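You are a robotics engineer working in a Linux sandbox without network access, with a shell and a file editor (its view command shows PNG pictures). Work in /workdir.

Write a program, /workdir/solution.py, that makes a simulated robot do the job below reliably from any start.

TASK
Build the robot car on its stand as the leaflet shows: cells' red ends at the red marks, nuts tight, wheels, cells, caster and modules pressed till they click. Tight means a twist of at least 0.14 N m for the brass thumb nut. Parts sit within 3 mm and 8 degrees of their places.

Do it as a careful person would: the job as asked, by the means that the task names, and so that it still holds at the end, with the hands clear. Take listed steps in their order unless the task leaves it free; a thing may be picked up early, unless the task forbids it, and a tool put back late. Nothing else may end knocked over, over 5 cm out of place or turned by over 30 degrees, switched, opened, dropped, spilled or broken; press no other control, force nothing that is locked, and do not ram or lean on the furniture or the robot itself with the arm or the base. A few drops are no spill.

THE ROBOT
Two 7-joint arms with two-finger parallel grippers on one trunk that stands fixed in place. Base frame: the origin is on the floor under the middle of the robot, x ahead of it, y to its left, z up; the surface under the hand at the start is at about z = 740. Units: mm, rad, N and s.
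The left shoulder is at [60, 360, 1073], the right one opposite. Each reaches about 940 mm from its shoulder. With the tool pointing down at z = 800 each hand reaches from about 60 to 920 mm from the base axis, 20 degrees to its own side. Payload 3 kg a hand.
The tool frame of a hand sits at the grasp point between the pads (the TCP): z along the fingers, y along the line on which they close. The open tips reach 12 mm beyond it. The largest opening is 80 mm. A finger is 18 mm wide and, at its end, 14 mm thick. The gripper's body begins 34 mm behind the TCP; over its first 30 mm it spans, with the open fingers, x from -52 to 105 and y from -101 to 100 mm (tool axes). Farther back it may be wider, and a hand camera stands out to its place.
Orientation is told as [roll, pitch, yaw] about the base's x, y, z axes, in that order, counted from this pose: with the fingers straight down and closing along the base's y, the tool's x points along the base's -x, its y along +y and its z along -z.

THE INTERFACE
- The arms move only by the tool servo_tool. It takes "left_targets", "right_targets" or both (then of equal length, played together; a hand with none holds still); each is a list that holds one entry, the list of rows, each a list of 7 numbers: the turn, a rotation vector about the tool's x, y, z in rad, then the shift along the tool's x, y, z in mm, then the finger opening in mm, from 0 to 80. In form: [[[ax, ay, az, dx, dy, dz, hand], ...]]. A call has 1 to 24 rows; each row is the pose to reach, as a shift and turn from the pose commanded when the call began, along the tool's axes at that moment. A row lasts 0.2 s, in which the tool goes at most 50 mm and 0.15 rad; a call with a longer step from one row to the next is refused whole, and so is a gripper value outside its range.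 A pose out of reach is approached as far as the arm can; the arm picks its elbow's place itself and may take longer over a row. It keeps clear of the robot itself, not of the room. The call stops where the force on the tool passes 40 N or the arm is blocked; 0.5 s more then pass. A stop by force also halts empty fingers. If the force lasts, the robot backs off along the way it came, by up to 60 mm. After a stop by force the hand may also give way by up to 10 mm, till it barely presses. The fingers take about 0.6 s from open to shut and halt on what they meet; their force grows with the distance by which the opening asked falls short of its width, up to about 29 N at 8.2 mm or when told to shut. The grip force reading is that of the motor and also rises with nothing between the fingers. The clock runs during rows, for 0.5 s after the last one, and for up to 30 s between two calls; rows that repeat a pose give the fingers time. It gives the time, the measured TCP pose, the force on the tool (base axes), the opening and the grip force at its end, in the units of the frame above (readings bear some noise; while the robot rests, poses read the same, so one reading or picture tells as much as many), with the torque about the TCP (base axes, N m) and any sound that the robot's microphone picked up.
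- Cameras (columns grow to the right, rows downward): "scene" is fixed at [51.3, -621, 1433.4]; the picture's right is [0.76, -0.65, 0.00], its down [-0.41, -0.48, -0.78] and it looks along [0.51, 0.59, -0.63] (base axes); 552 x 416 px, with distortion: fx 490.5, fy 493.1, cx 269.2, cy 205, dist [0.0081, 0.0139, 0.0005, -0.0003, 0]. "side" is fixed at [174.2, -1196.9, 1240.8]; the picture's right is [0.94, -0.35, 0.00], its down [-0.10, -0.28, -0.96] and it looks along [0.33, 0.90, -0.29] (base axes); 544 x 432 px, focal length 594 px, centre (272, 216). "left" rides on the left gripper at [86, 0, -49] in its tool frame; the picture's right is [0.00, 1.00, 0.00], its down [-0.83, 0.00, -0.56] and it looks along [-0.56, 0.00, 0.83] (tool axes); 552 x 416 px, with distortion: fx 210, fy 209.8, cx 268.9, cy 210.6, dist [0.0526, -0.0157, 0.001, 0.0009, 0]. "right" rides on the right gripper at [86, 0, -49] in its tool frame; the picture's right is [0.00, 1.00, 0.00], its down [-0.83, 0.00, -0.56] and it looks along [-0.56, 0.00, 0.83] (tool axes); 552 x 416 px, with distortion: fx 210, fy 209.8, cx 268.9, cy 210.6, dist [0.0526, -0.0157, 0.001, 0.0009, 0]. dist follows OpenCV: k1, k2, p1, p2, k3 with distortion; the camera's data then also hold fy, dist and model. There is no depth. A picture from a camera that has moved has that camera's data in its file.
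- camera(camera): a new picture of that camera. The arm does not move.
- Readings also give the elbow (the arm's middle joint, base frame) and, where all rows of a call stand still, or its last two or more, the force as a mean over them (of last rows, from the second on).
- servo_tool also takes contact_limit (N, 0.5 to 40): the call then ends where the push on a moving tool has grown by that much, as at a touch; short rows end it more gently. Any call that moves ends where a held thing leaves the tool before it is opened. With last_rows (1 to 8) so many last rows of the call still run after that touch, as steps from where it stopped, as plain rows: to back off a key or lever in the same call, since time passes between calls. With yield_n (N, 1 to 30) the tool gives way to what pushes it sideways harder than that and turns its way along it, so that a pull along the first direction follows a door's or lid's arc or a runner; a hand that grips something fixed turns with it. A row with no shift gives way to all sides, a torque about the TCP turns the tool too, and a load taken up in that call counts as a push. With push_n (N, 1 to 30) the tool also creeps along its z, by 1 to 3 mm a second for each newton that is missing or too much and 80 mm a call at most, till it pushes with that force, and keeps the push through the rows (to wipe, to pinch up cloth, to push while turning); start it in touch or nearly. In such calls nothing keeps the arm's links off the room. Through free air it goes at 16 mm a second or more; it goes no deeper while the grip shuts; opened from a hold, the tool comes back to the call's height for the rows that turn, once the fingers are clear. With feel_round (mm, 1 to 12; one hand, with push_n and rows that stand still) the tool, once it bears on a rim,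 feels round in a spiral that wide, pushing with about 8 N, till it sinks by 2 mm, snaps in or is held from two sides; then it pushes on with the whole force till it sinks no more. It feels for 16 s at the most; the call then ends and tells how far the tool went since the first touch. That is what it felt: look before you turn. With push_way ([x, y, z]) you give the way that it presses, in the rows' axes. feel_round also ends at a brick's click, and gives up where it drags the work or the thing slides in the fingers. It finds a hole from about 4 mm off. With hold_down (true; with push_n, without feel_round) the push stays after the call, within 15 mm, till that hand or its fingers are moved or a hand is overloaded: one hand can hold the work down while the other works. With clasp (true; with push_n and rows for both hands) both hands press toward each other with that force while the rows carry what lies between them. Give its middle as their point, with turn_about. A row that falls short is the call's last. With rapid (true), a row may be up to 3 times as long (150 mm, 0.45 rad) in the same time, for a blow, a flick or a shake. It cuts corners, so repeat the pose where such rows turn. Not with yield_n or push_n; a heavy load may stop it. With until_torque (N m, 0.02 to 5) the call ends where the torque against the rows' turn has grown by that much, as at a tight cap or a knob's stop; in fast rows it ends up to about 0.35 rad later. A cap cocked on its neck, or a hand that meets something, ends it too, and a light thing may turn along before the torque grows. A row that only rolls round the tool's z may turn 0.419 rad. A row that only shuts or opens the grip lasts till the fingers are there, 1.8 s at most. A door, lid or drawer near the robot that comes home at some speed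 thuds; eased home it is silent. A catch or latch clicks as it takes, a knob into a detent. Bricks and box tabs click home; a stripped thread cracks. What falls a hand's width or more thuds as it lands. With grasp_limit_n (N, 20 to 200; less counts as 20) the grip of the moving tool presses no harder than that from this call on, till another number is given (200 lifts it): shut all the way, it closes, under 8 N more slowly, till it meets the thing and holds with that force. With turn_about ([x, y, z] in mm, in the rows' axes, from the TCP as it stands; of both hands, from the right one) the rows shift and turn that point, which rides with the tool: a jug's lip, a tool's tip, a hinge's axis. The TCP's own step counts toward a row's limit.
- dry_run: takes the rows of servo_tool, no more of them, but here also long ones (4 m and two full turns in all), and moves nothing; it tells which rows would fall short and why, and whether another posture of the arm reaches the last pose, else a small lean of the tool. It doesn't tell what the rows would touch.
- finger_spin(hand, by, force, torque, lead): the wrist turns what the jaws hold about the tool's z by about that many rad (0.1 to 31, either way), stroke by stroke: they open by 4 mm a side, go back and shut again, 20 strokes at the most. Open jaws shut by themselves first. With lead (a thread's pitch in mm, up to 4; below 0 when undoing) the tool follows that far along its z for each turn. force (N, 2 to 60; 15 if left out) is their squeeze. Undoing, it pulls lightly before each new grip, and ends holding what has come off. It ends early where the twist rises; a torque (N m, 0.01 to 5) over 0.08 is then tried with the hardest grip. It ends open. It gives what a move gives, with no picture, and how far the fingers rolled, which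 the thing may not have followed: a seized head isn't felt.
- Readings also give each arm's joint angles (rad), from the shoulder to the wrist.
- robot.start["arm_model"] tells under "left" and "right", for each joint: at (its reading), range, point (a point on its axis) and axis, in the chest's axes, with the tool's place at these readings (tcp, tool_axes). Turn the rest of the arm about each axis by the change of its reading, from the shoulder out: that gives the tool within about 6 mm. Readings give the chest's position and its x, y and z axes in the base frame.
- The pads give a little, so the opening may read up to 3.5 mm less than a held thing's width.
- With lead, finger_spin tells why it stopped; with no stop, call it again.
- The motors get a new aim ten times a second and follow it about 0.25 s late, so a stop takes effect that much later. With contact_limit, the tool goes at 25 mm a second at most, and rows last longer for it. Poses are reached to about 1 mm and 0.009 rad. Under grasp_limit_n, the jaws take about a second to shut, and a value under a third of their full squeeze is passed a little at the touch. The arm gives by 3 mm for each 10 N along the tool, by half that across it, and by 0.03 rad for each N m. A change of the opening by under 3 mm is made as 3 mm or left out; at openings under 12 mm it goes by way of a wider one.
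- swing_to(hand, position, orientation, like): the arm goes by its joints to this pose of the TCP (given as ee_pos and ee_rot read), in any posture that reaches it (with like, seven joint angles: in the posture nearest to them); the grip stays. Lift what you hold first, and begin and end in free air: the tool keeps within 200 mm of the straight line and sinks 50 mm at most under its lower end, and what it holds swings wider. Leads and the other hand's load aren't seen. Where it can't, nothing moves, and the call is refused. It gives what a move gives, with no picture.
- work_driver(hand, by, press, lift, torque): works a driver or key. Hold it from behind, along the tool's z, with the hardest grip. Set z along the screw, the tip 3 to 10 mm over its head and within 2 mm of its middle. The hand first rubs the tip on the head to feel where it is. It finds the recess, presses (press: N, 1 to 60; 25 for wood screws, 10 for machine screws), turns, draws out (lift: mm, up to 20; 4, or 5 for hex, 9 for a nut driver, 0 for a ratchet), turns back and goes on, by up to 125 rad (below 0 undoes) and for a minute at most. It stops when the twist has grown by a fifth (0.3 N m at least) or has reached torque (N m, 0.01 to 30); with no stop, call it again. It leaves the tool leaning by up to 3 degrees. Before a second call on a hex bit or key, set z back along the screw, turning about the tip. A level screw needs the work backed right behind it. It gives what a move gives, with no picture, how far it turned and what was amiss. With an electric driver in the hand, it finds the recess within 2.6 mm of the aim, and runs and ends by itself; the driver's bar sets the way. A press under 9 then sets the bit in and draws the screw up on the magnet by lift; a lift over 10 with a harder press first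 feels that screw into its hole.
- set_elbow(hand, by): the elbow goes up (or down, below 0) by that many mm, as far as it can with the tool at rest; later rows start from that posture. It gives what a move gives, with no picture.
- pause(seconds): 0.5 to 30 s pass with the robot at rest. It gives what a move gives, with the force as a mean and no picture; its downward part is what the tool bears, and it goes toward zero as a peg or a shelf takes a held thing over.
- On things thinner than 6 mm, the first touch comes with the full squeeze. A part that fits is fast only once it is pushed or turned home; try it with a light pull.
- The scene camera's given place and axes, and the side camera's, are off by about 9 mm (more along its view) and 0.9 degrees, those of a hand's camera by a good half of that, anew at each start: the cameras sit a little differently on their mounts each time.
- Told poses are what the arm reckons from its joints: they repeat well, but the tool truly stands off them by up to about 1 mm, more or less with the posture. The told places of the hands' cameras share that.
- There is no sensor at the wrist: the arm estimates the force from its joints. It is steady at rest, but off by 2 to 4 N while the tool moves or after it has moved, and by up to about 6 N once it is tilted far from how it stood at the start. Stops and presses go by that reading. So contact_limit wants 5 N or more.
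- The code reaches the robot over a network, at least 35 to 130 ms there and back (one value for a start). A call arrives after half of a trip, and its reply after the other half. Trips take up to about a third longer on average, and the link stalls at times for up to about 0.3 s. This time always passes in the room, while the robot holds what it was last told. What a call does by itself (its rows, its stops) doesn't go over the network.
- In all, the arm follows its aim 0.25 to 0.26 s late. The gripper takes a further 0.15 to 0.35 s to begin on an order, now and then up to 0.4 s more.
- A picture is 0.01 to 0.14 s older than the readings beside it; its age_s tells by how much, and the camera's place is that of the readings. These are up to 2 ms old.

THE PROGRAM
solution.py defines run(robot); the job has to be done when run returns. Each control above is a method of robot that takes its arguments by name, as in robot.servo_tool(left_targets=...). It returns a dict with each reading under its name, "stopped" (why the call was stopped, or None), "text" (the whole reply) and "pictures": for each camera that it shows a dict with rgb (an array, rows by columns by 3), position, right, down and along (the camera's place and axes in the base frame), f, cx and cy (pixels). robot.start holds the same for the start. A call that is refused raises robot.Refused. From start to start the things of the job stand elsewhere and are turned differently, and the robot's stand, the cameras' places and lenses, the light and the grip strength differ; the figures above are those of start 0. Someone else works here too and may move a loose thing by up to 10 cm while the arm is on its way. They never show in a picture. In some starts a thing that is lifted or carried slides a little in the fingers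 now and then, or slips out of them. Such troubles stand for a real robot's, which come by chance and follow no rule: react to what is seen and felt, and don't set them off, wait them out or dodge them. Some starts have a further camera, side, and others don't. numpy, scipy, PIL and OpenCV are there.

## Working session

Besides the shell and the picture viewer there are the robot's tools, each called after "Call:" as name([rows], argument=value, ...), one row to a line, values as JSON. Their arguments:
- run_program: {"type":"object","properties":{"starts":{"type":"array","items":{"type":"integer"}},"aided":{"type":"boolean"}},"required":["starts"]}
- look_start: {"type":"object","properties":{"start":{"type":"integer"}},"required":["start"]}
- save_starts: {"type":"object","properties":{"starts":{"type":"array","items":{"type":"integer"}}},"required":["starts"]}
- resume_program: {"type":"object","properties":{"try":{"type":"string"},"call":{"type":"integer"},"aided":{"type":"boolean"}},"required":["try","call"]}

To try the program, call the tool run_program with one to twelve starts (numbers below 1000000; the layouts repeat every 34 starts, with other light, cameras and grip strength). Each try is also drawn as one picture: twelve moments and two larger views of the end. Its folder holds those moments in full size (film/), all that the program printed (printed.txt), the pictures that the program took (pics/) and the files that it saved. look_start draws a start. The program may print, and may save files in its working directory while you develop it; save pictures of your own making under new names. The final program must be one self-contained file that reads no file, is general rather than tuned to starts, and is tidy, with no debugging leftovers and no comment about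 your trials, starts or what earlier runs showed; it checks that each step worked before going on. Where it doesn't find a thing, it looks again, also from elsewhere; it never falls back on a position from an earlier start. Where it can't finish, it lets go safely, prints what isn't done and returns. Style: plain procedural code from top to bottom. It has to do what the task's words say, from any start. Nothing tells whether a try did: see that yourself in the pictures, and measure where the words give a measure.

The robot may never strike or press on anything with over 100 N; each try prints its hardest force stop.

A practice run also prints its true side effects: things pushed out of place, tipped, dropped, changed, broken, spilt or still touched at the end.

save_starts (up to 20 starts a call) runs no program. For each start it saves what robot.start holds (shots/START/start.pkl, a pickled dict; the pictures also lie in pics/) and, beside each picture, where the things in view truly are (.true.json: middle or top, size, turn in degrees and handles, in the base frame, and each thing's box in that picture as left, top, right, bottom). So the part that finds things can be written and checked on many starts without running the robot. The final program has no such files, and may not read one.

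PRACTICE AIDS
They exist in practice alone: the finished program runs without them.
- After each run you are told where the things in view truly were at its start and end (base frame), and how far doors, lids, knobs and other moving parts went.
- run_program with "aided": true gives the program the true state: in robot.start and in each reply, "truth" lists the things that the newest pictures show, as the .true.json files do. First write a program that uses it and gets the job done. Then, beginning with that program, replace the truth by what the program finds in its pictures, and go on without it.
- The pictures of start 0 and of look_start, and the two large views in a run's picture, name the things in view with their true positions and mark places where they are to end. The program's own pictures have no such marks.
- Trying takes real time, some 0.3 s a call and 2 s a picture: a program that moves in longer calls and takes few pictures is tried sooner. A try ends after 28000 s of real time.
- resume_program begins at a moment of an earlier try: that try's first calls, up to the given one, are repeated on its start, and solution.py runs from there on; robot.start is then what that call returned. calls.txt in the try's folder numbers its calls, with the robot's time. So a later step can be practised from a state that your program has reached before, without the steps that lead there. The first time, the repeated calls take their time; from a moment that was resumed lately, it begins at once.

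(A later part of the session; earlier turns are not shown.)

```bash
cd /workdir; grep -n "===\|SETBACK\|PLAN\|STOPPED\|REFUSED" runs/027_start61/log.txt | cut -c1-170 | head -70; grep -c "leant on" runs/027_*/texts.txt; grep "STOPPED\|SETBACK\|REFUSED" runs/027_start6[02346789]/log.txt | cut -c10-200
```

```text
21:31 === prepare t=37 cpu=21 real=111
22:31 === caster t=37 cpu=22 real=120
23:31 PLAN set left  lean 0>22 w 17.9 cost 6 (761.6 296.4 750.7) (444.2 45.5 752.7)
27:38 SETBACK it lies otherwise than thought
29:46 PLAN set left  lean 0>-24 w 27.8 cost 5 (763.8 299.3 753.9) (444.2 45.5 752.7)
45:70 PLAN fit left  lean 9>-57 w 17.9 cost 4 (445.9 47.5 752.7) (587.3 -69.6 764.9)
69:109 === left cell t=166 cpu=36 real=302
70:109 PLAN fit right  lean 0>-0 w 17.8 cost 6 (526.5 169.5 749.0) (683.5 -57.0 775.8)
94:154 === right cell t=239 cpu=42 real=386
95:154 PLAN fit left  lean 7>17 w 17.8 cost 8 (592.2 275.5 749.0) (683.3 -82.2 775.8)
106:181 STOPPED swing_to stopped (left hand): the held thing left the tool; the commanded pose is now the measured one
107:181 SETBACK it slipped out of the fingers
112:194 PLAN fit right  lean 6>17 w 17.8 cost 15 (688.0 131.4 770.8) (683.3 -81.9 776.8)
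116:210 SETBACK it is not where it was
123:231 PLAN fit right  lean 5>16 w 17.8 cost 15 (688.6 131.4 770.8) (682.8 -81.7 775.6)
127:244 SETBACK it is not where it was
134:267 PLAN set left  lean 2>0 w 64.6 cost 8 (688.5 131.4 769.7) (460.0 89.7 749.0)
137:276 SETBACK it is not where it was
144:298 PLAN set left  lean -2>-0 w 64.6 cost 8 (688.5 131.3 769.7) (460.0 89.7 749.0)
147:307 SETBACK it is not where it was
154:331 PLAN fit right  lean 5>16 w 17.8 cost 16 (688.6 131.5 770.6) (683.0 -81.9 776.0)
158:344 SETBACK it is not where it was
165:367 PLAN set left  lean 2>0 w 64.6 cost 7 (688.4 131.5 770.1) (460.0 89.7 749.0)
168:376 SETBACK it is not where it was
175:400 PLAN set left  lean 2>-0 w 64.6 cost 8 (688.5 131.5 769.4) (460.0 89.7 749.0)
178:409 SETBACK it is not where it was
185:433 PLAN set left  lean -2>0 w 64.6 cost 8 (688.7 131.4 769.9) (460.0 89.7 749.0)
188:442 SETBACK it is not where it was
195:466 PLAN set left  lean 1>-0 w 64.6 cost 7 (688.3 131.5 770.1) (460.0 89.7 749.0)
198:475 SETBACK it is not where it was
205:499 PLAN fit right  lean 6>16 w 17.8 cost 15 (688.2 131.7 770.8) (682.8 -81.7 776.0)
209:512 SETBACK it is not where it was
216:535 PLAN set left  lean -2>-0 w 64.6 cost 7 (688.3 131.4 770.4) (460.0 89.7 749.0)
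219:544 SETBACK it is not where it was
220:544 === end t=836 cpu=143 real=1099
runs/027_start60/texts.txt:0
runs/027_start61/texts.txt:0
runs/027_start62/texts.txt:0
runs/027_start63/texts.txt:0
runs/027_start64/texts.txt:0
runs/027_start65/texts.txt:0
runs/027_start66/texts.txt:0
runs/027_start67/texts.txt:0
runs/027_start68/texts.txt:0
runs/027_start69/texts.txt:0
start60/log.txt:62 SETBACK it lies otherwise than thought
start60/log.txt:116 STOPPED servo_tool stopped in row 4 (right hand): the held thing left the tool; the commanded pose is now the measured one
start60/log.txt:116 SETBACK it slipped out of the fingers
start60/log.txt:455 STOPPED servo_tool stopped in row 5 (left hand): the held thing left the tool; the commanded pose is now the measured one
start60/log.txt:455 SETBACK it slipped out of the fingers
start60/log.txt:618 STOPPED finger_spin the twist at the wrist rose to the torque asked for
start60/log.txt:619 STOPPED finger_spin the twist at the wrist rose to the torque asked for
start60/log.txt:661 STOPPED finger_spin the twist at the wrist rose to the torque asked for
start60/log.txt:662 STOPPED finger_spin the twist at the wrist rose to the torque asked for
start60/log.txt:750 STOPPED servo_tool stopped in row 7 (left hand): it sank and bears again, or is held from two sides; the commanded pose is now the measured one
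start60/log.txt:751 STOPPED servo_tool stopped in row 7 (left hand): it sank and bears again, or is held from two sides; the commanded pose is now the measured one
start60/log.txt:889 STOPPED servo_tool stopped in row 3 (right hand): the held thing left the tool; the commanded pose is now the measured one
start60/log.txt:889 SETBACK it slipped out of the fingers
start62/log.txt:515 STOPPED finger_spin the twist at the wrist rose to the torque asked for
start62/log.txt:516 STOPPED finger_spin the twist at the wrist rose to the torque asked for
start62/log.txt:559 STOPPED finger_spin the twist at the wrist rose to the torque asked for
start62/log.txt:560 STOPPED finger_spin the twist at the wrist rose to the torque asked for
start62/log.txt:963 REFUSED swing_to it found no way there; nothing moved
start63/log.txt:79 SETBACK it has been moved
start63/log.txt:173 SETBACK the car sat askew on its stand
start63/log.txt:197 REFUSED swing_to it found no way there; nothing moved
start63/log.txt:434 REFUSED swing_to it found no way there; nothing moved
start63/log.txt:631 STOPPED finger_spin the twist at the wrist rose to the torque asked for
start63/log.txt:632 STOPPED finger_spin the twist at the wrist rose to the torque asked for
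start63/log.txt:681 STOPPED finger_spin the twist at the wrist rose to the torque asked for
start63/log.txt:682 STOPPED finger_spin the twist at the wrist rose to the torque asked for
start63/log.txt:815 STOPPED swing_to stopped (right hand): the held thing left the tool; the commanded pose is now the measured one
start63/log.txt:815 SETBACK it slipped out of the fingers
start64/log.txt:38 SETBACK it lies otherwise than thought
start64/log.txt:198 SETBACK it lies otherwise than thought
start64/log.txt:595 STOPPED finger_spin the twist at the wrist rose to the torque asked for
start64/log.txt:596 STOPPED finger_spin the twist at the wrist rose to the torque asked for
start64/log.txt:717 STOPPED finger_spin the twist at the wrist rose to the torque asked for
start64/log.txt:867 SETBACK it lies otherwise than thought
start64/log.txt:874 SETBACK it lies otherwise than thought
start64/log.txt:881 SETBACK it lies otherwise than thought
start64/log.txt:888 SETBACK it lies otherwise than thought
start64/log.txt:895 SETBACK it lies otherwise than thought
start64/log.txt:902 SETBACK it lies otherwise than thought
start64/log.txt:909 SETBACK it lies otherwise than thought
start64/log.txt:916 SETBACK it lies otherwise than thought
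start64/log.txt:931 REFUSED swing_to it found no way there; nothing moved
start64/log.txt:1267 STOPPED servo_tool stopped in row 1 (right hand): the force on the tool passed its limit at 40 N (the readings are from after the stop); the commanded pose is now the mea
start64/log.txt:1278 SETBACK the car sat askew on its stand
start64/log.txt:1458 STOPPED servo_tool stopped in row 7 (left hand): it sank and bears again, or is held from two sides; the commanded pose is now the measured one
start66/log.txt:157 SETBACK it lies otherwise than thought
start66/log.txt:171 SETBACK it lies otherwise than thought
start66/log.txt:200 STOPPED servo_tool stopped in row 4 (left hand): the held thing left the tool; the commanded pose is now the measured one
start66/log.txt:200 SETBACK it slipped out of the fingers
start66/log.txt:281 STOPPED swing_to stopped (left hand): the held thing left the tool; the commanded pose is now the measured one
start66/log.txt:281 SETBACK it slipped out of the fingers
start66/log.txt:596 STOPPED finger_spin the twist at the wrist rose to the torque asked for
start66/log.txt:597 STOPPED finger_spin the twist at the wrist rose to the torque asked for
start66/log.txt:636 STOPPED finger_spin the twist at the wrist rose to the torque asked for
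start66/log.txt:637 STOPPED finger_spin the twist at the wrist rose to the torque asked for
start67/log.txt:63 SETBACK it lies otherwise than thought
start67/log.txt:523 STOPPED finger_spin the twist at the wrist rose to the torque asked for
start67/log.txt:524 STOPPED finger_spin the twist at the wrist rose to the torque asked for
start67/log.txt:571 STOPPED finger_spin the twist at the wrist rose to the torque asked for
start67/log.txt:572 STOPPED finger_spin the twist at the wrist rose to the torque asked for
start68/log.txt:428 STOPPED servo_tool stopped in row 5 (left hand): the held thing left the tool; the commanded pose is now the measured one
start68/log.txt:428 SETBACK it slipped out of the fingers
start68/log.txt:525 STOPPED finger_spin the twist at the wrist rose to the torque asked for
start68/log.txt:526 STOPPED finger_spin the twist at the wrist rose to the torque asked for
start68/log.txt:591 STOPPED finger_spin the twist at the wrist rose to the torque asked for
start68/log.txt:592 STOPPED finger_spin the twist at the wrist rose to the torque asked for
start69/log.txt:497 SETBACK it has been moved
start69/log.txt:544 STOPPED finger_spin the twist at the wrist rose to the torque asked for
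start69/log.txt:545 STOPPED finger_spin the twist at the wrist rose to the torque asked for
start69/log.txt:594 STOPPED finger_spin the twist at the wrist rose to the torque asked for
start69/log.txt:595 STOPPED finger_spin the twist at the wrist rose to the torque asked for
start69/log.txt:646 SETBACK it slipped out of the fingers
start69/log.txt:765 SETBACK it slipped out of the fingers
```

```bash
cd /workdir; sed -n 94,147p runs/027_start61/log.txt | cut -c1-170; echo; awk '$1>=850 && $1<=945' runs/027_start64/log.txt | cut -c1-170 | head -70
```

```text
154 === right cell t=239 cpu=42 real=386
154 PLAN fit left  lean 7>17 w 17.8 cost 8 (592.2 275.5 749.0) (683.3 -82.2 775.8)
164 base 0.76 [-0.0 0.3 1.1 | 0.1 0.3 -0.0] (675.8 -69.4 767.4)
171 find cell 0.79
171 found [0.2 0.2 1.0 | 0.0 4.1 -0.2]
173 there 0.81 1.00
173 hover [-0.1 0.0 1.7 | 0.0 6.4 -0.3]
173 show 14
175 down [0.3 -0.5 0.2 | 0.2 -0.2 0.1] (1.9 0.4 0.3)
176 shut 17.20 17.80 [0.3 -0.4 0.1 | 0.2 -0.2 0.1] (1.9 0.3 0.5)
178 first 0.72 [-1.5 -0.0 -0.8 | 0.0 -1.0 0.0]
178 show 15
181 STOPPED swing_to stopped (left hand): the held thing left the tool; the commanded pose is now the measured one
181 SETBACK it slipped out of the fingers
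188 find cell 0.38
188 among 0.83
188 show 16
194 find cell 0.50
194 PLAN fit right  lean 6>17 w 17.8 cost 15 (688.0 131.4 770.8) (683.3 -81.9 776.8)
203 base 0.74 [-0.4 0.2 -1.2 | -0.1 -0.1 -0.3] (675.4 -69.2 766.2)
210 find cell 0.33
210 show 17
210 SETBACK it is not where it was
219 change 0.32 [682.2 -82.9 777.2 | 6.7 0.6 0.1]
219 show 18
225 find cell 0.49
225 among 0.88
225 show 19
231 find cell 0.54
231 PLAN fit right  lean 5>16 w 17.8 cost 15 (688.6 131.4 770.8) (682.8 -81.7 775.6)
237 base 0.75 [0.2 -0.2 0.4 | 0.0 -0.0 0.0] (675.6 -69.4 766.5)
244 find cell 0.34
244 show 20
244 SETBACK it is not where it was
255 change 0.29 [682.4 -81.1 777.4 | 4.9 -0.1 2.4]
255 show 21
261 find cell 0.45
261 among 0.88
261 show 22
267 find cell 0.54
267 PLAN set left  lean 2>0 w 64.6 cost 8 (688.5 131.4 769.7) (460.0 89.7 749.0)
276 find cell 0.42
276 show 23
276 SETBACK it is not where it was
286 change 0.30 [682.3 -83.2 776.8 | 4.9 2.2 0.2]
286 show 24
292 find cell 0.45
292 among 0.88
292 show 25
298 find cell 0.53
298 PLAN set left  lean -2>-0 w 64.6 cost 8 (688.5 131.3 769.7) (460.0 89.7 749.0)
307 find cell 0.42
307 show 26
307 SETBACK it is not where it was

851 load 0.59 px 3.45 [-1.1 0.2 -0.9 | -0.6 -4.3 0.6] tight [-1.0 1.6 -0.5 | -1.5 -1.5 1.5]
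853 set (0.3 -0.0 0.9) (-0.8 2.0 2.7)
857 laid [475.1 -89.2 745.8 | 31.3 -117.5 -104.5]
857 find radio 0.92
857 rests [475.5 -89.4 745.8 | 31.7 -117.2 -104.2] loose True
857 show 74
857 PLAN set left  lean 32>-56 w 18 cost 8 (475.5 -89.4 745.8) (468.9 -73.7 740.8)
867 find radio 0.81
867 found [-0.7 -4.8 1.8 | -9.4 0.5 -0.9]
867 show 75
867 SETBACK it lies otherwise than thought
868 PLAN set left  lean 32>-55 w 18 cost 10 (475.5 -88.0 740.8) (466.7 -75.0 740.0)
874 find radio 0.89
874 found [-0.4 4.8 -0.4 | 8.9 0.4 0.7]
874 show 76
874 SETBACK it lies otherwise than thought
875 PLAN set left  lean 32>-55 w 18 cost 11 (476.1 -88.4 745.6) (468.9 -73.7 740.8)
881 find radio 0.79
881 found [0.1 -5.3 1.2 | -9.5 -0.2 -2.3]
881 show 77
881 SETBACK it lies otherwise than thought
882 PLAN set left  lean 32>-55 w 18 cost 11 (475.7 -87.9 740.2) (466.7 -75.0 740.0)
888 find radio 0.87
888 found [-0.4 5.6 -1.0 | 9.6 0.6 2.9]
888 show 78
888 SETBACK it lies otherwise than thought
889 PLAN set left  lean 32>-55 w 18 cost 8 (476.5 -89.0 745.7) (468.9 -73.7 740.8)
895 find radio 0.77
895 found [-0.2 -6.1 2.4 | -11.5 0.1 -2.1]
895 show 79
895 SETBACK it lies otherwise than thought
896 PLAN set left  lean 30>-55 w 18 cost 10 (475.8 -87.5 739.4) (466.7 -75.0 740.0)
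902 find radio 0.91
902 found [-0.1 6.8 -0.5 | 11.4 -0.4 2.0]
902 show 80
902 SETBACK it lies otherwise than thought
903 PLAN set left  lean 32>-55 w 18 cost 8 (476.2 -88.5 746.1) (468.9 -73.7 740.8)
909 find radio 0.81
909 found [-0.1 -5.5 1.0 | -8.9 0.1 -1.6]
909 show 81
909 SETBACK it lies otherwise than thought
910 PLAN set left  lean 32>-55 w 18 cost 10 (476.1 -88.2 740.5) (466.7 -75.0 740.0)
916 find radio 0.85
916 found [-0.3 5.0 -0.6 | 9.0 0.0 1.6]
916 show 82
916 SETBACK it lies otherwise than thought
917 PLAN set left  lean 32>-55 w 18 cost 8 (476.7 -88.8 745.5) (468.9 -73.7 740.8)
923 find radio 0.83
923 found [0.3 0.1 0.1 | -0.2 -0.5 -0.5]
925 there 0.84 1.00
925 hover [0.3 0.1 0.3 | -0.7 -0.1 -0.5]
925 show 83
927 down [-0.5 -0.3 -0.4 | -0.2 0.2 0.2] (0.2 -1.2 -0.2)
928 shut 17.10 18 [-0.5 -0.2 -0.4 | -0.2 0.2 0.2] (0.1 -1.1 -0.3)
930 first 0.77 [0.9 -0.3 0.7 | 0.4 1.3 0.7]
930 show 84
931 REFUSED swing_to it found no way there; nothing moved
937 load 0.77 px 3.89 [-0.3 0.1 -2.1 | 0.2 -0.3 -0.3] tight [-0.2 -0.1 -1.2 | 0.2 -0.4 -0.2]
939 set (-0.2 -0.2 0.1) (1.7 -1.7 1.4)
943 laid [468.7 -73.9 740.9 | 8.0 -4.6 -60.0]
943 find radio 0.86
943 rests [468.6 -74.5 740.0 | -0.0 0.0 121.0] loose True
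943 show 85
943 PLAN fit right  lean 0>-0 w 18 cost 3 (468.6 -74.5 740.0) (773.6 -29.9 793.8)
```

```bash
cd /workdir; sed -n 1,423p src/d_find.py | grep -n "^def \|^[A-Z_]* =" ; awk '$1>=1235 && $1<=1320' runs/027_start64/log.txt | cut -c1-190 | head -70
```

```text
5:DESIGN_MOUNT = frame((86, 0, -49), np.array([[0, -0.8268, -0.5625], [1, 0, 0], [0, -0.5625, 0.8268]]))
8:def view_of(picture, tool, mount, opening):
17:def pad_spots(dark):
24:def mount_from(pictures, opening):
44:def likeness(view, colour):
72:def grain_of(image, floor):
79:def grain_in(view):
85:def on_plane(view, pixel, height):
92:def clear_of(view, things):
105:def match(view, free, kind, pose, reach):
133:def resting(kind, rest, place, yaw, floor):
140:def radius_of(kind):
144:def spots_of(views, frees, feature, kind, allowed):
166:def places_of(views, frees, kind, allowed):
177:def guesses_at(view, free, kind, place, floor, expected):
190:def showing(view, free, kind, pose):
198:def judge(kind, pose, views, frees):
206:def best_views(kind, pose, views, frees):
214:def search(kind, views, frees, allowed, floor_under, expected=None):
241:def outline_in(view, model, pose, others, margin):
249:def in_sight(view, kind, pose, others):
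254:def rating(kind, pose, views, others):
268:def bulb_shown(view, pose, others):
277:def changes(view, before):
287:def attitudes(kind):
297:def scene_in(view, things):
304:def unexplained(view, colour, colours):
310:def strays(view, kind, others):
322:def deck_guesses(views, others, last):
350:def buried(kind, pose, others):
357:def judge_among(kind, pose, views, others):
367:def best_of(finds):
371:def judge_near(kind, poses, views, others):
382:def search_among(kind, views, others, last, likely):
402:def line_strength(views, frees, pose, start, end):
414:def find_leaflet(views, frees, car):
1239 load 0.55 px 1.01 [0.3 0.2 -0.5 | 0.1 3.2 -0.1] tight [-0.1 0.0 -0.8 | 0.0 1.6 0.0]
1241 set (0.4 0.2 0.1) (1.8 0.9 1.5)
1245 laid [469.7 -74.8 740.0 | -0.0 0.0 0.2]
1245 find lamp 0.89
1245 rests [470.0 -76.0 740.0 | 0.0 -0.0 -0.7] loose True
1245 show 117
1253 find lamp 0.97
1253 closely (1.8 0.0 -3.1 -8.7 0.2 -7.7 -2.3 0.0)
1253 show 118
1253 PLAN fit right  lean 1>0 w 11.9 cost 4 (469.6 -76.5 739.9) (676.4 -90.0 792.9)
1261 ASKEW 0.70 (2.0 -0.2)
1261 base 0.65 [-0.6 0.2 -2.0 | 0.2 1.8 0.2] (776.1 -70.5 786.9)
1267 STOPPED servo_tool stopped in row 1 (right hand): the force on the tool passed its limit at 40 N (the readings are from after the stop); the commanded pose is now the measured one
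1268 shove (2.4 0.6 0.0) (2.8 1.7 4.0) (-4.6 0.7 1.7) 20.30
1276 shove (2.3 0.5 0.0) (-0.5 0.9 0.2) (-6.4 2.0 2.7) 19.70
1278 SETBACK the car sat askew on its stand
1285 find lamp 0.99
1285 closely (5.5 -7.9 0.4 0.0 0.1 0.2 0.6 -7.0)
1285 show 119
1285 PLAN fit right  lean -0>0 w 11.9 cost 4 (469.8 -75.9 739.9) (676.3 -89.5 793.5)
1291 base 0.79 [0.3 -0.0 0.0 | -0.0 0.1 0.0] (776.8 -69.8 790.0)
1298 find lamp 0.94
1298 found [-0.6 -0.8 -0.1 | -0.1 0.3 0.7]
1300 there 1.15 1.00
1300 hover [-0.6 -0.8 0.1 | -0.0 0.4 0.7]
1300 show 120
1302 down [-0.1 0.0 0.3 | 0.1 0.4 -0.3] (-0.2 1.3 -0.9)
1303 shut 11.30 11.90 [-0.1 0.0 0.3 | 0.1 0.4 -0.3] (-0.1 1.3 -0.9)
1305 first 0.78 [-0.6 0.1 0.3 | -0.1 3.8 0.0]
1305 show 121
1309 load 0.87 px 0.31 [-0.7 -0.0 0.5 | 0.1 -1.3 -0.1] tight [-0.0 0.1 -0.1 | 0.1 1.5 -0.1]
1309 show 122
1311 base 0.75 [0.2 -0.1 0.6 | 0.1 0.0 -0.1] (777.1 -69.9 790.6)
1311 show 123
1314 aim [-0.1 -0.1 0.6 | 0.0 -0.2 0.1] (-1.3 -0.2 -0.2)
1315 in (0.6 -0.4 1.3) (0.9 0.3 1.8)
1316   press 5 (0.1 0.2 -0.1) (-1.3 -0.7 6.0) 11.30
1317   press 9 (0.1 0.3 -0.2) (0.2 -0.1 8.9) 11.30
1318   press 13 (0.0 0.3 -0.3) (-2.0 0.6 13.1) 11.30
1319 SOUND heard: snap
1319   press 17 (-0.3 0.3 -1.2) (-3.7 -0.2 16.6) 11.30
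1320   eased (-0.2 0.3 -1.2) (0.1 -0.1 2.2)
```

```bash
cd /workdir; sed -n 40,132p src/d_find.py; sed -n 177,276p src/d_find.py; sed -n 350,400p src/d_find.py
```

```text
# ---------------------------------------------------------------- finding things in a picture

def likeness(view, colour):
    """How much each pixel looks like a colour, from 0 to 1."""
    if "hsv" not in view:
        rgb = view["rgb"] + 1
        small = cv2.resize(rgb, None, fx=0.125, fy=0.125, interpolation=cv2.INTER_AREA)
        steep = cv2.resize(np.tensordot(view["camera"][2, :3], view["lens"]["rays"][:, 0], 1), small.shape[1::-1])
        warmth = small[..., 0] / small[..., 2]
        table = np.median(small[(steep <= np.percentile(steep, 60)) & (warmth >= min(1, np.percentile(warmth, 30)))], 0)
        tint = small / table / (small / table).mean(2, keepdims=True)
        plain = (np.abs(tint - 1).max(2, keepdims=True) < 0.045).astype(np.float32)
        local = (blur(small * plain, 5) + 0.01 * table) / (blur(plain, 5)[..., None] + 0.01)
        view["hsv"] = cv2.cvtColor(rgb / cv2.resize(local, rgb.shape[1::-1]), cv2.COLOR_RGB2HSV).transpose(2, 0, 1)
    if colour not in view:
        hue, saturation, value = view["hsv"]
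        own = cv2.cvtColor(np.float32([[colour]]), cv2.COLOR_RGB2HSV)[0, 0, 0]
        apart = np.abs((hue - own + 180) % 360 - 180)
        if colour == BLACK:
            view[colour] = ramp(value, 0.7, 0.45) * ramp(saturation, 0.55, 0.35)
        elif colour == GREY:
            view[colour] = ramp(saturation, 0.4, 0.25)
        elif colour in (WHITE, SILVER, CREAM):
            view[colour] = ramp(apart, 60, 30) * ramp(saturation, 0.03, 0.08) * ramp(saturation, 0.35, 0.22) * ramp(value, 0.45, 0.7)
        else:
            width = 6 if 10 < own < 60 else 11
            view[colour] = ramp(apart, 2 * width, width * 0.7) * ramp(saturation, 0.18, 0.42) * ramp(value, 0.15, 0.3)
    return view[colour]


def grain_of(image, floor):
    """The direction of the edges in an image, as doubled angles that fade where an edge is faint."""
    across, down = slopes_of(blur(image, 1.0))
    xx, yy, xy = ((a * b) @ np.ones(image.shape[2], np.float32) for a, b in ((across, across), (down, down), (across, down)))
    return np.dstack([xx - yy, 2 * xy]) / (xx + yy + floor ** 2)[..., None]


def grain_in(view):
    if "grain" not in view:
        view["grain"] = blur(grain_of(np.log(view["rgb"] + 25), 0.03), 0.7)
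    return view["grain"]


def on_plane(view, pixel, height):
    """Where the ray through a pixel meets a level plane."""
    flat = cv2.undistortPoints(np.float32([[pixel]]), view["lens"]["matrix"], view["lens"]["dist"])[0, 0]
    ray = view["camera"][:3, :3] @ np.r_[flat, 1]
    return view["camera"][:3, 3] + ray * (height - view["camera"][2, 3]) / min(ray[2], -0.01)


def clear_of(view, things):
    """The pixels that neither the hand nor these things (model, pose) cover."""
    free = view["open"].copy()
    for model, pose in view["hand"] + [(model, inverse(view["camera"]) @ pose) for model, pose in things]:
        key = (id(model), pose.tobytes())
        if key not in view:
            window = window_of(view["lens"], carry(pose, corners_of(model)), 10)
            taken = draw(view["lens"], [(model, pose)], window, 1)["label"][0] > 0
            view[key] = window, taken.size and cv2.dilate(taken.astype(np.uint8), np.ones((5, 5), np.uint8)) == 0
        crop(free, view[key][0])[:] &= view[key][1] != 0
    return free


def match(view, free, kind, pose, reach):
    """Slides a model's outline and colours over the free pixels. Gives the best score and the pose there."""
    lens, model = view["lens"], MODELS[kind]
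    in_camera = inverse(view["camera"]) @ pose
    window = window_of(lens, carry(in_camera, corners_of(model)), 4)
    if min(window[2:] - window[:2]) < 10:
        return 0.0, pose
    drawing = draw(lens, [(model, in_camera)], window, 1)
    label = drawing["label"][0]
    body = (label > 0).astype(np.float32)
    shades = drawing["colours"] * np.random.default_rng(0).uniform(0.85, 1.15, (len(drawing["colours"]), 1))
    grain = grain_of(np.dstack([np.log(shades[label]), body]).astype(np.float32), 0.15)
    ring = cv2.dilate(body, np.ones((9, 9), np.uint8)) - cv2.dilate(body, np.ones((3, 3), np.uint8))
    wide = np.clip(window + [-reach, -reach, reach, reach], 0, np.tile(lens["size"], 2))
    mask = crop(free, wide).astype(np.float32)
    scores = cv2.matchTemplate(crop(grain_in(view), wide) * mask[..., None], grain, cv2.TM_CCORR) / (np.linalg.norm(grain, axis=2).sum() + 10)
    for colour in {part["colour"] for part in model}:
        area = (drawing["colours"] == np.float32(colour)).all(1)[label].astype(np.float32)
        weights = area * (0.35 / (body.sum() + 10) + 0.06 / (area.sum() + 20))
        if colour == KINDS[kind][0]:
            weights -= 0.35 * ring / (ring.sum() + 10)
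        scores += cv2.matchTemplate(crop(likeness(view, colour), wide) * mask, weights, cv2.TM_CCORR)
    _, score, _, spot = cv2.minMaxLoc(scores)
    middle = carry(pose, middle_of(model))
    pixel = project(lens, carry(in_camera, middle_of(model)))[0] + spot + wide[:2] - window[:2]
    return score, frame(on_plane(view, pixel, middle[2]) - middle) @ pose


def guesses_at(view, free, kind, place, floor, expected):
    """The ways in which a part may lie near a place, the likeliest first: (score, oddness, pose)."""
    radius = radius_of(kind)
    reach = int((0.35 * radius + 7) * view["lens"]["matrix"][0, 0] / length(view["camera"][:3, 3] - place)) + 4
    guesses = []
    for rest, period, oddness in KINDS[kind][1]:
        oddness *= expected is None or tilt_between(kind, rest, expected) > 20
        for yaw in np.linspace(0, period, int(np.ceil(period / min(20, 400 / radius))), endpoint=False):
            score, pose = match(view, free, kind, resting(kind, rest, place, yaw, floor), reach)
            guesses.append((score - oddness, oddness, pose))
    return sorted(guesses, key=lambda guess: -guess[0])


def showing(view, free, kind, pose):
    """How well a view would show a part: the share of it on free pixels, and its size there in pixels a mm."""
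    points = carry(inverse(view["camera"]) @ pose, SKINS[kind][::7])
    pixels = project(view["lens"], points).round().astype(int)
    inside = ((pixels >= 3) & (pixels < view["lens"]["size"] - 3)).all(1) & (points[:, 2] > 10)
    return free[pixels[inside, 1], pixels[inside, 0]].sum() / len(points), view["lens"]["matrix"][0, 0] / length(points.mean(0))


def judge(kind, pose, views, frees):
    """Fits a guess to the first view and tries it on the others. Gives how well it agrees with them, and its pose."""
    lean = 8 if kind in ASKEW else 2
    pose, agreement = fit(MODELS[kind], pose, views[:1], (20, 20, 0.5, lean, lean, 30), (2.5, 2, 1.5, 1.2, 1))
    fits = [(pose, agreement)] + [fit(MODELS[kind], pose, [view], (3, 3, 3, 2, 2, 2), (2, 1.5, 1)) for view in views[1:]]
    return np.mean([agreement + match(view, free, kind, seen, 1)[0] for (seen, agreement), view, free in zip(fits, views, frees)]) / 2, pose


def best_views(kind, pose, views, frees):
    """Up to three views that show a part well, the best one first, and their free pixels."""
    shown = [showing(view, free, kind, pose) for view, free in zip(views, frees)]
    order = sorted(range(len(views)), key=lambda k: -shown[k][0] ** 2 * shown[k][1])
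    chosen = [k for k in order[:3] if k == order[0] or shown[k][0] > 0.6 and shown[k][1] > 0.6 * shown[order[0]][1]]
    return [views[k] for k in chosen], [frees[k] for k in chosen]


def search(kind, views, frees, allowed, floor_under, expected=None):
    """Looks for a thing of a kind, first as it is expected, then at all allowed places.

    Gives how well the best find agrees with the views, and its pose.
    """
    best, places = (0.0, None, []), places_of(views, frees, kind, allowed)
    if expected is not None:
        chosen, free = best_views(kind, expected, views, frees)
        quality, pose = judge(kind, match(chosen[0], free[0], kind, expected, 12)[1], chosen, free)
        best, places = (quality + 0.02, pose, chosen), itertools.chain([carry(expected, middle_of(MODELS[kind]))], places)
    for place in () if kind in UNMISTAKABLE and best[0] > 0.6 else places:
        floor = floor_under(kind, place)
        chosen, free = best_views(kind, resting(kind, KINDS[kind][1][0][0], place, 0, floor), views, frees)
        guesses, tried = guesses_at(chosen[0], free[0], kind, place, floor, expected), []
        for score, oddness, pose in guesses:
            if score > max(0.35, 0.8 * guesses[0][0], 0.6 * best[0]) and len(tried) < 4 and all(angle_between(kind, pose, other) > 35 for other in tried):
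                tried.append(pose)
                quality, pose = judge(kind, pose, chosen, free)
                best = max(best, (quality - oddness, pose, chosen), key=lambda find: find[0])
        if best[0] > 0.8:
            break
    quality, pose, chosen = best
    if len(chosen) > 1:
        pose = fit(MODELS[kind], pose, chosen, (8, 8, 3, 6, 6, 10) if kind in ASKEW else (8, 8, 1, 2, 2, 10), (2.5, 2, 1.5, 1.2, 1))[0]
    return quality, pose


def outline_in(view, model, pose, others, margin):
    """A window round a model, the pixels there that it would fill if it were alone, and those of them that nothing hides."""
    items = items_in(view, model, pose, others)
    window = window_of(view["lens"], carry(items[0][1], corners_of(items[0][0])), margin)
    alone, among = (draw(view["lens"], some, window, 1) for some in (items[:1], items))
    return window, alone["label"][0] > 0, (among["owners"][among["label"][0]] == 0) & crop(view["open"], window)


def in_sight(view, kind, pose, others):
    _, whole, shown = outline_in(view, MODELS[kind], pose, others, 1)
    return shown.sum() / (1 + whole.sum())


def rating(kind, pose, views, others):
    """How well a part in this pose agrees with the views that show it: its edges, its colours and, if known, the pixels that have changed."""
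    total = weight = 0.0
    for view in views:
        window, whole, shown = outline_in(view, MODELS[kind], pose, others, 20)
        share = ramp(shown.sum() / (1 + whole.sum()), 0.25, 0.8)
        score = (fit(MODELS[kind], pose, [view], (1, 1, 1, 1, 1, 1), (1,), others)[1] + match(view, clear_of(view, []), kind, pose, 1)[0]) / 2
        if "changed" in view:
            changed = crop(view["changed"], window)
            score *= 0.5 + 0.7 * (shown & changed).sum() / (1 + (shown | changed).sum())
        total, weight = total + share * score, weight + share
    return total / max(1, weight)


def bulb_shown(view, pose, others):
    """How well a view bears out a lamp's bulb in this pose, from -1 to 1. It tells most where the bulb would cover the body."""
    body, bulb = MODELS["lamp"][:1], MODELS["lamp"][1:]
    window, whole, shown = outline_in(view, bulb, pose, [(body, pose), *others], 1)
    covering = draw(view["lens"], [(body, inverse(view["camera"]) @ pose)], window, 1)["label"][0] > 0
    signs = np.where(covering, 1 - 2 * crop(likeness(view, ORANGE), window), crop(likeness(view, CREAM), window))
    return (signs * shown).sum() / (1 + whole.sum())


def buried(kind, pose, others):
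    """The share of a part that would stick in other things or in the table."""
    points = carry(pose, SKINS[kind][::4])
    depths = [depth_in(body, carry(inverse(place), points)) for model, place in others for body in model]
    return np.mean(np.min(depths + [points[:, 2] - TABLE], 0) < -2)


def judge_among(kind, pose, views, others):
    """Fits a guess to the first view, moves it along the line of sight till the others agree, and fits it to all."""
    pose = fit(MODELS[kind], pose, views[:1], (20, 20, 2, 20, 20, 30), (2.5, 2, 1.5, 1.2), others)[0]
    ray = carry(pose, middle_of(MODELS[kind])) - views[0]["camera"][:3, 3]
    poses = [frame(ray * along / length(ray)) @ pose for along in (0, *range(-24, 25, 4))]
    pose = max(poses, key=lambda pose: sum(match(view, clear_of(view, []), kind, pose, 1)[0] for view in views[1:]))
    pose = fit(MODELS[kind], pose, views, (6, 6, 6, 15, 15, 15), (2.5, 2, 1.5, 1.2, 1, 1), others)[0]
    return rating(kind, pose, views, others) - 2 * buried(kind, pose, others), pose


def best_of(finds):
    return max(finds, key=lambda find: find[0], default=(0.0, None))


def judge_near(kind, poses, views, others):
    """The best that becomes of some likely poses of a part among other things."""
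    finds = []
    for pose in poses:
        close = fit(MODELS[kind], pose, views, (2, 2, 3, 3, 3, 3), (2, 1.5, 1.2, 1, 1), others)[0]
        finds.append((0.03 + rating(kind, close, views, others), close))
        ranked = sorted(views, key=lambda view: -in_sight(view, kind, pose, others))
        finds.append(judge_among(kind, match(ranked[0], clear_of(ranked[0], []), kind, pose, 12)[1], ranked, others))
    return best_of(finds)


def search_among(kind, views, others, last, likely):
    """Looks for a part that lies on or against other things, round where it was last: first in some likely poses, then in any."""
    best, places, middle = judge_near(kind, likely, views, others), [], middle_of(MODELS[kind])
    if kind == "deck":
        return best_of([best] + [judge_among(kind, pose, views, others) for pose in deck_guesses(views, others, last)])
    patches = [(strength, place, view) for view in views for strength, place in strays(view, kind, others) if length(place[:2] - last[:2, 3]) < 220]
    for _, place, view in sorted(patches, key=lambda patch: -patch[0]):
        if best[0] > 0.85 or len(places) == 3 or any(length(place - other) < 0.6 * radius_of(kind) for other in places):
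            continue
        places.append(place)
        reach = int((0.5 * radius_of(kind) + 5) * view["lens"]["matrix"][0, 0] / length(view["camera"][:3, 3] - place))
        free, tried = clear_of(view, []) & (blur(view.get("changed", view["open"]).astype(np.float32), 3) > 0.1), []
        guesses = [match(view, free, kind, frame(place - carry(pose, middle)) @ pose, reach) for pose in attitudes(kind)]
        for score, pose in sorted(guesses, key=lambda guess: -guess[0])[:80]:
            if score > max(0.35, 0.6 * best[0]) and len(tried) < 8 and all(angle_between(kind, pose, other) > 30 for other in tried):
                tried.append(pose)
                best = best_of([best, judge_among(kind, pose, [view] + [other for other in views if other is not view], others)])
    return best
```

```bash
cd /workdir/dev; export OMP_NUM_THREADS=1; cat sv.py | head -30; python sv.py 027_start65 5 027_start61/17 027_start64/75 027_start64/76 -z 2 -m 25
```

```text
# sv.py folder n[:views] ... [-z zoom] [-m margin] [-raw]
from d0 import *
def unslim(v):
    M,dist=v['lens'];lens=lens_of({'f':M[0,0],'fy':M[1,1],'cx':M[0,2],'cy':M[1,2],'dist':dist,'rgb':v['rgb']})
    hand=[(MODELS[k] if k else finger_models(round(v['opening'],1)),p) for k,p in v['hand']]
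    free=np.ones(v['rgb'].shape[:2],bool);free[int(project(lens,carry(v['hand'][0][1],(18,0,-37)))[0,1]):]=False
    return {'lens':lens,'rgb':v['rgb'].astype(np.float32),'camera':v['camera'],'hand':hand,'open':free,'opening':v['opening']}
def shown(folder,n):
    d=pickle.load(open(f'/workdir/runs/{folder}/show{int(n):03d}.pk','rb'))
    return [unslim(v) for v in d['views']],d['items'],d['name']
if __name__=='__main__':
    a=sys.argv[2:];z=3;m=14;raw=False;ims=[]
    if '-z' in a: i=a.index('-z');z=int(a[i+1]);del a[i:i+2]
    if '-m' in a: i=a.index('-m');m=int(a[i+1]);del a[i:i+2]
    if '-raw' in a: a.remove('-raw');raw=True
    for x in a:
        folder=sys.argv[1]
        if '/' in x: folder,x=x.split('/')
        n,_,sel=x.partition(':');vs,items,name=shown(folder,n)
        for k,v in enumerate(vs):
            if sel and str(k) not in sel: continue
            ims.append(overlay(v,[(MODELS[kk],p) for kk,p in items],z,m,text=f'{n}:{k} {name}',lines=not raw))
    tile(ims,'s',1500)
```

View /workdir/v/s.png

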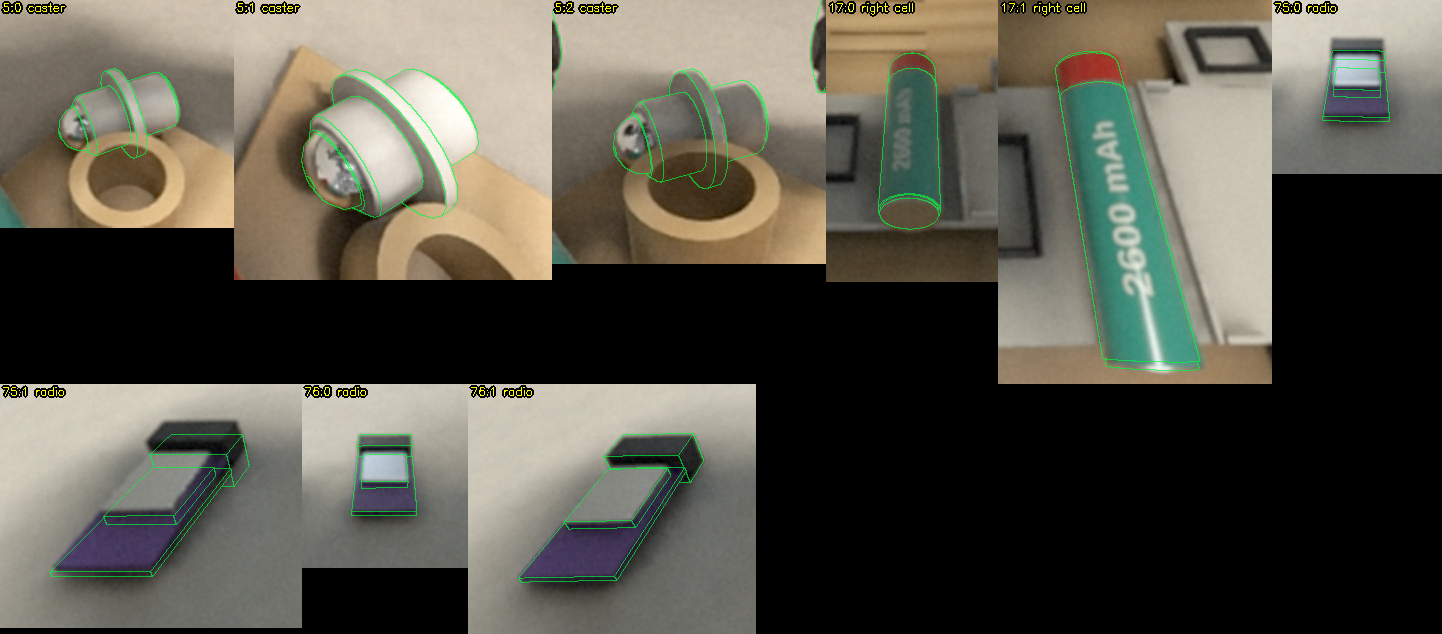

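```bash
cd /workdir; sed -n 60,149p src/b_models.py | cut -c1-200
```

```text
    finger = [slab([(8.7, (0, 9.4), -5.45), (8.7, (0, 9.4), 9.3), (5.7, (0, 9.4), 12.3)], BLACK),
              slab([(8.9, (9.4, 14.05), -5.8), (8.9, (9.4, 14.05), 9.3), (5.9, (9.4, 14.05), 12.3)], WHITE),
              slab([(8.9, (7.95, 15.55), -5.8), (10.15, (17.7, 25.4), -22.75)], WHITE),
              box((-10.15, 10.15), (opening / 2 + 11.8, opening / 2 + 25.4), (-42, -22.8), WHITE)]
    return finger + [placed(spin(Z, 180), body) for body in finger]


MODELS = {
    "chassis": chassis_model(),
    "deck": deck_model(),
    "board": board_model(),
    "leaflet": [hull([(x, y, z) for x, z in ((0, 0), (150, 260), (170, 0)) for y in (-212, 212)], WHITE)],
    "motor": [rounded((-4.3, 31.7), (-9.35, 9.35), (-11, 11), 2.3, YELLOW), rounded((-16.1, -3.5), (-8.9, 8.9), (-10.5, 10.5), 4.4, YELLOW),
              rounded((-26.8, -16.6), (-8, 8), (-10, 10), 3.7, SILVER), rounded((-31.7, -27.7), (-9.3, 9.3), (-11, 11), 1.6, BLACK),
              placed(shift(21) @ ALONG_Y, lathe([(2.55, 9), (2.55, 22), (1.55, 23.5)], WHITE, 12, True))],
    "wheel": [rod(28.85, 0, 19.2, BLACK, 30), rod(21.7, 18, 19.3, WHITE, 30), rod(19.9, 18, 19.35, GREY, 30), rod(5.7, 18, 19.6, RED)],
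    "caster": [rod(13.9, 0, 2.9, WHITE, 24), lathe([(8.95, 2.9), (8.95, 15.6), (8, 16.6)], WHITE),
               lathe([(7.4, -12.5), (9.35, -10.5), (9.35, 0)], WHITE), placed(shift(z=-12), ball(6.7, SILVER))],
    "cell": [placed(ALONG_X, body) for body in (rod(9, -22.4, 31.1, TEAL), rod(9, -31, -22.4, RED), rod(8.5, -31.8, 32.2, SILVER),
                                                rod(3.3, -32.8, -31.8, SILVER, 12))],
    "nut": [rod(10.65, 3.8, 14, BRASS), rod(6.55, 0, 3.8, BRASS), rod(2.75, 13, 14.05, BLACK, 12)],
    "servo": [box((-6, 6), (-11.45, 11.45), (0, 22.7), NAVY, 0.4), box((-5.9, 5.9), (-15.5, 15.5), (16, 17.9), NAVY),
              rod(5.25, 22.7, 26.8, WHITE), box((-8.3, 8.3), (-10.5, 10.5), (26.9, 29), WHITE)]
             + socket(0, 0, 6.25, 8.4, 2.25, 26.8, 33.9, WHITE, 1.3),
    "controller": [box((-33.3, 33.3), (-26.3, 26.3), (0, 4.1), BLACK), box((-33.3, 33.3), (-26.3, 26.3), (4.1, 6), GREEN),
                   box((20.1, 32.8), (-0.3, 11.8), (6, 13.5), SILVER, 0.5), placed(shift(27.1, -14.1), rod(2.7, 6, 12.5, NAVY, 12)),
                   placed(shift(-5.9) @ spin(Z, 45), box((-6, 6), (-6, 6), (6, 7.2), BLACK))]
                  + socket(-6, 22, 21.3, 2.25, 2.1, 6, 14.3, BLACK, 1.2) + socket(-6, -22, 13.3, 2.25, 2.1, 6, 14.3, BLACK, 1.2),
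    "driver": [box((-24, 24), (-25.8, 25.8), (7.9, 9.4), RED), box((-21, 21), (20, 24), (0, 7.9), BLACK),
               box((-13, 13), (-24, -20), (0, 7.9), BLACK), box((-7.6, 12.1), (-10.1, 10.1), (9.4, 13.4), BLACK)]
              + [box((-7.65, 12.15), (y - 0.73, y + 0.73), (9.4, 25.3), BLACK) for y in np.linspace(-10.1, 10.1, 6)]
              + [box((-22.7, -14.6), (9.5 * s, 20.4 * s), (9.4, 18.5), BLUE, 0.5) for s in (1, -1)],
    "radio": [box((-8.8, 8.8), (-5, 5), (0, 7), BLACK), box((-9, 9), (-0.7, 0.7), (7, 32.8), PURPLE), box((-6.9, 6.9), (-3.15, 3.15), (9.3, 22.8), SILVER)],
    "buzzer": [box((-6.9, 6.9), (-6.9, 6.9), (0, 6.9), BLACK), lathe([(6.8, 6.9), (6.8, 18), (5.8, 18.95)], BLACK), rod(5.25, 18, 19.05, WHITE)],
    "lamp": [box((-5.95, 5.95), (-5.95, 5.95), (0, 20.9), ORANGE, 0.4), placed(shift(-6.75, 0, 14.45), ball(4.55, CREAM))],
    "sonar": [box((-5.8, 5.8), (-7.9, 7.9), (0, 8), BLACK), box((3.6, 5.3), (-22.45, 22.45), (8, 28.9), BLUE)]
             + [placed(shift(0, y, 18.4) @ ALONG_X, rod(8, -8.3, 3.6, SILVER)) for y in (13, -13)],
}
SKINS = {kind: skin(model, 8 if kind in ("board", "leaflet") else 3) for kind, model in MODELS.items()}

# The colour that gives a kind away, and the ways it can rest: each with the turn after which it looks the same, and how odd it is.
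LEVEL, OVER = np.eye(4), spin(X, 180)
KINDS = {
    "chassis": (BLUE, [(LEVEL, 360, 0)]),
    "deck": (WHITE, [(LEVEL, 360, 0)]),
    "motor": (YELLOW, [(LEVEL, 360, 0), (OVER, 360, 0), (spin(X, 90), 360, 0.1), (spin(Y, -15) @ spin(X, -90), 360, 0.15)]),
    "controller": (GREEN, [(LEVEL, 360, 0)]),
    "driver": (RED, [(LEVEL, 360, 0)]),
    "wheel": (BLACK, [(LEVEL, 1, 0), (OVER, 1, 0.25), (spin(X, 90), 360, 0.25)]),
    "cell": (TEAL, [(LEVEL, 360, 0)]),
    "sonar": (BLUE, [(spin(Y, -90), 360, 0), (spin(Y, 91.4), 360, 0.03), (LEVEL, 360, 0.05)]),
    "servo": (NAVY, [(spin(Y, 84.7), 360, 0), (LEVEL, 180, 0.05), (spin(X, 76), 360, 0.1), (OVER, 180, 0.1)]),
    "lamp": (ORANGE, [(spin(X, 90), 360, 0), (spin(X, -90), 360, 0), (spin(Y, 90), 360, 0.03), (spin(Y, -70), 360, 0.08), (LEVEL, 360, 0.05)]),
    "radio": (PURPLE, [(spin(X, 96.7), 360, 0), (LEVEL, 180, 0.05)]),
    "nut": (BRASS, [(LEVEL, 1, 0), (OVER, 1, 0.1), (spin(X, 90), 360, 0.1)]),
    "buzzer": (BLACK, [(spin(X, 90), 360, 0), (LEVEL, 90, 0.05)]),
    "caster": (WHITE, [(spin(X, 90), 360, 0), (spin(X, 110), 360, 0), (spin(X, 66), 360, 0), (LEVEL, 1, 0), (OVER, 1, 0.1)]),
}
ROUND = {"caster": Z, "cell": X, "wheel": Z, "nut": Z}
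ASKEW = ("cell", "caster")
UNMISTAKABLE = ("deck", "wheel", "controller")
SYMMETRY = {"servo": 180, "radio": 180, "buzzer": 90}
# The turns of a lamp that move nothing but its bulb.
LAMP_TURNS = [flip @ spin(Z, turn) for flip in (LEVEL, shift(z=20.9) @ OVER) for turn in range(0, 360, 90)]


def same_twin(kind, pose, like):
    """Of the poses in which a part looks the same, the one nearest to another."""
    if kind in ROUND:
        turn = Rotation.from_matrix((inverse(pose) @ like)[:3, :3]).as_quat()
        return pose @ spin(ROUND[kind], np.degrees(2 * np.arctan2(turn[:3] @ ROUND[kind], turn[3])))
    return max((pose @ spin(Z, turn) for turn in range(0, 360, SYMMETRY.get(kind, 360))), key=lambda twin: (twin * like)[:3, :3].sum())


def gap_between(kind, pose, other):
    """The most that any point of a part moves from one pose to another."""
    points = SKINS[kind][::5]
    return np.linalg.norm(carry(same_twin(kind, pose, other), points) - carry(other, points), axis=1).max()


def angle_between(kind, pose, other):
    return np.degrees(length(turn_of(same_twin(kind, pose, other) @ inverse(other))))


def tilt_between(kind, pose, other):
    """By how many degrees a part must be tipped to rest in one way instead of the other."""
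    if kind in ROUND:
        return abs(np.diff(np.degrees(np.arccos(np.clip([pose[2, :3] @ ROUND[kind], other[2, :3] @ ROUND[kind]], -1, 1))))[0])
    turns = range(0, 360, SYMMETRY.get(kind, 360))
    return np.degrees(np.arccos(min(1, max(max(-1, (pose @ spin(Z, turn))[2, :3] @ other[2, :3]) for turn in turns))))
```

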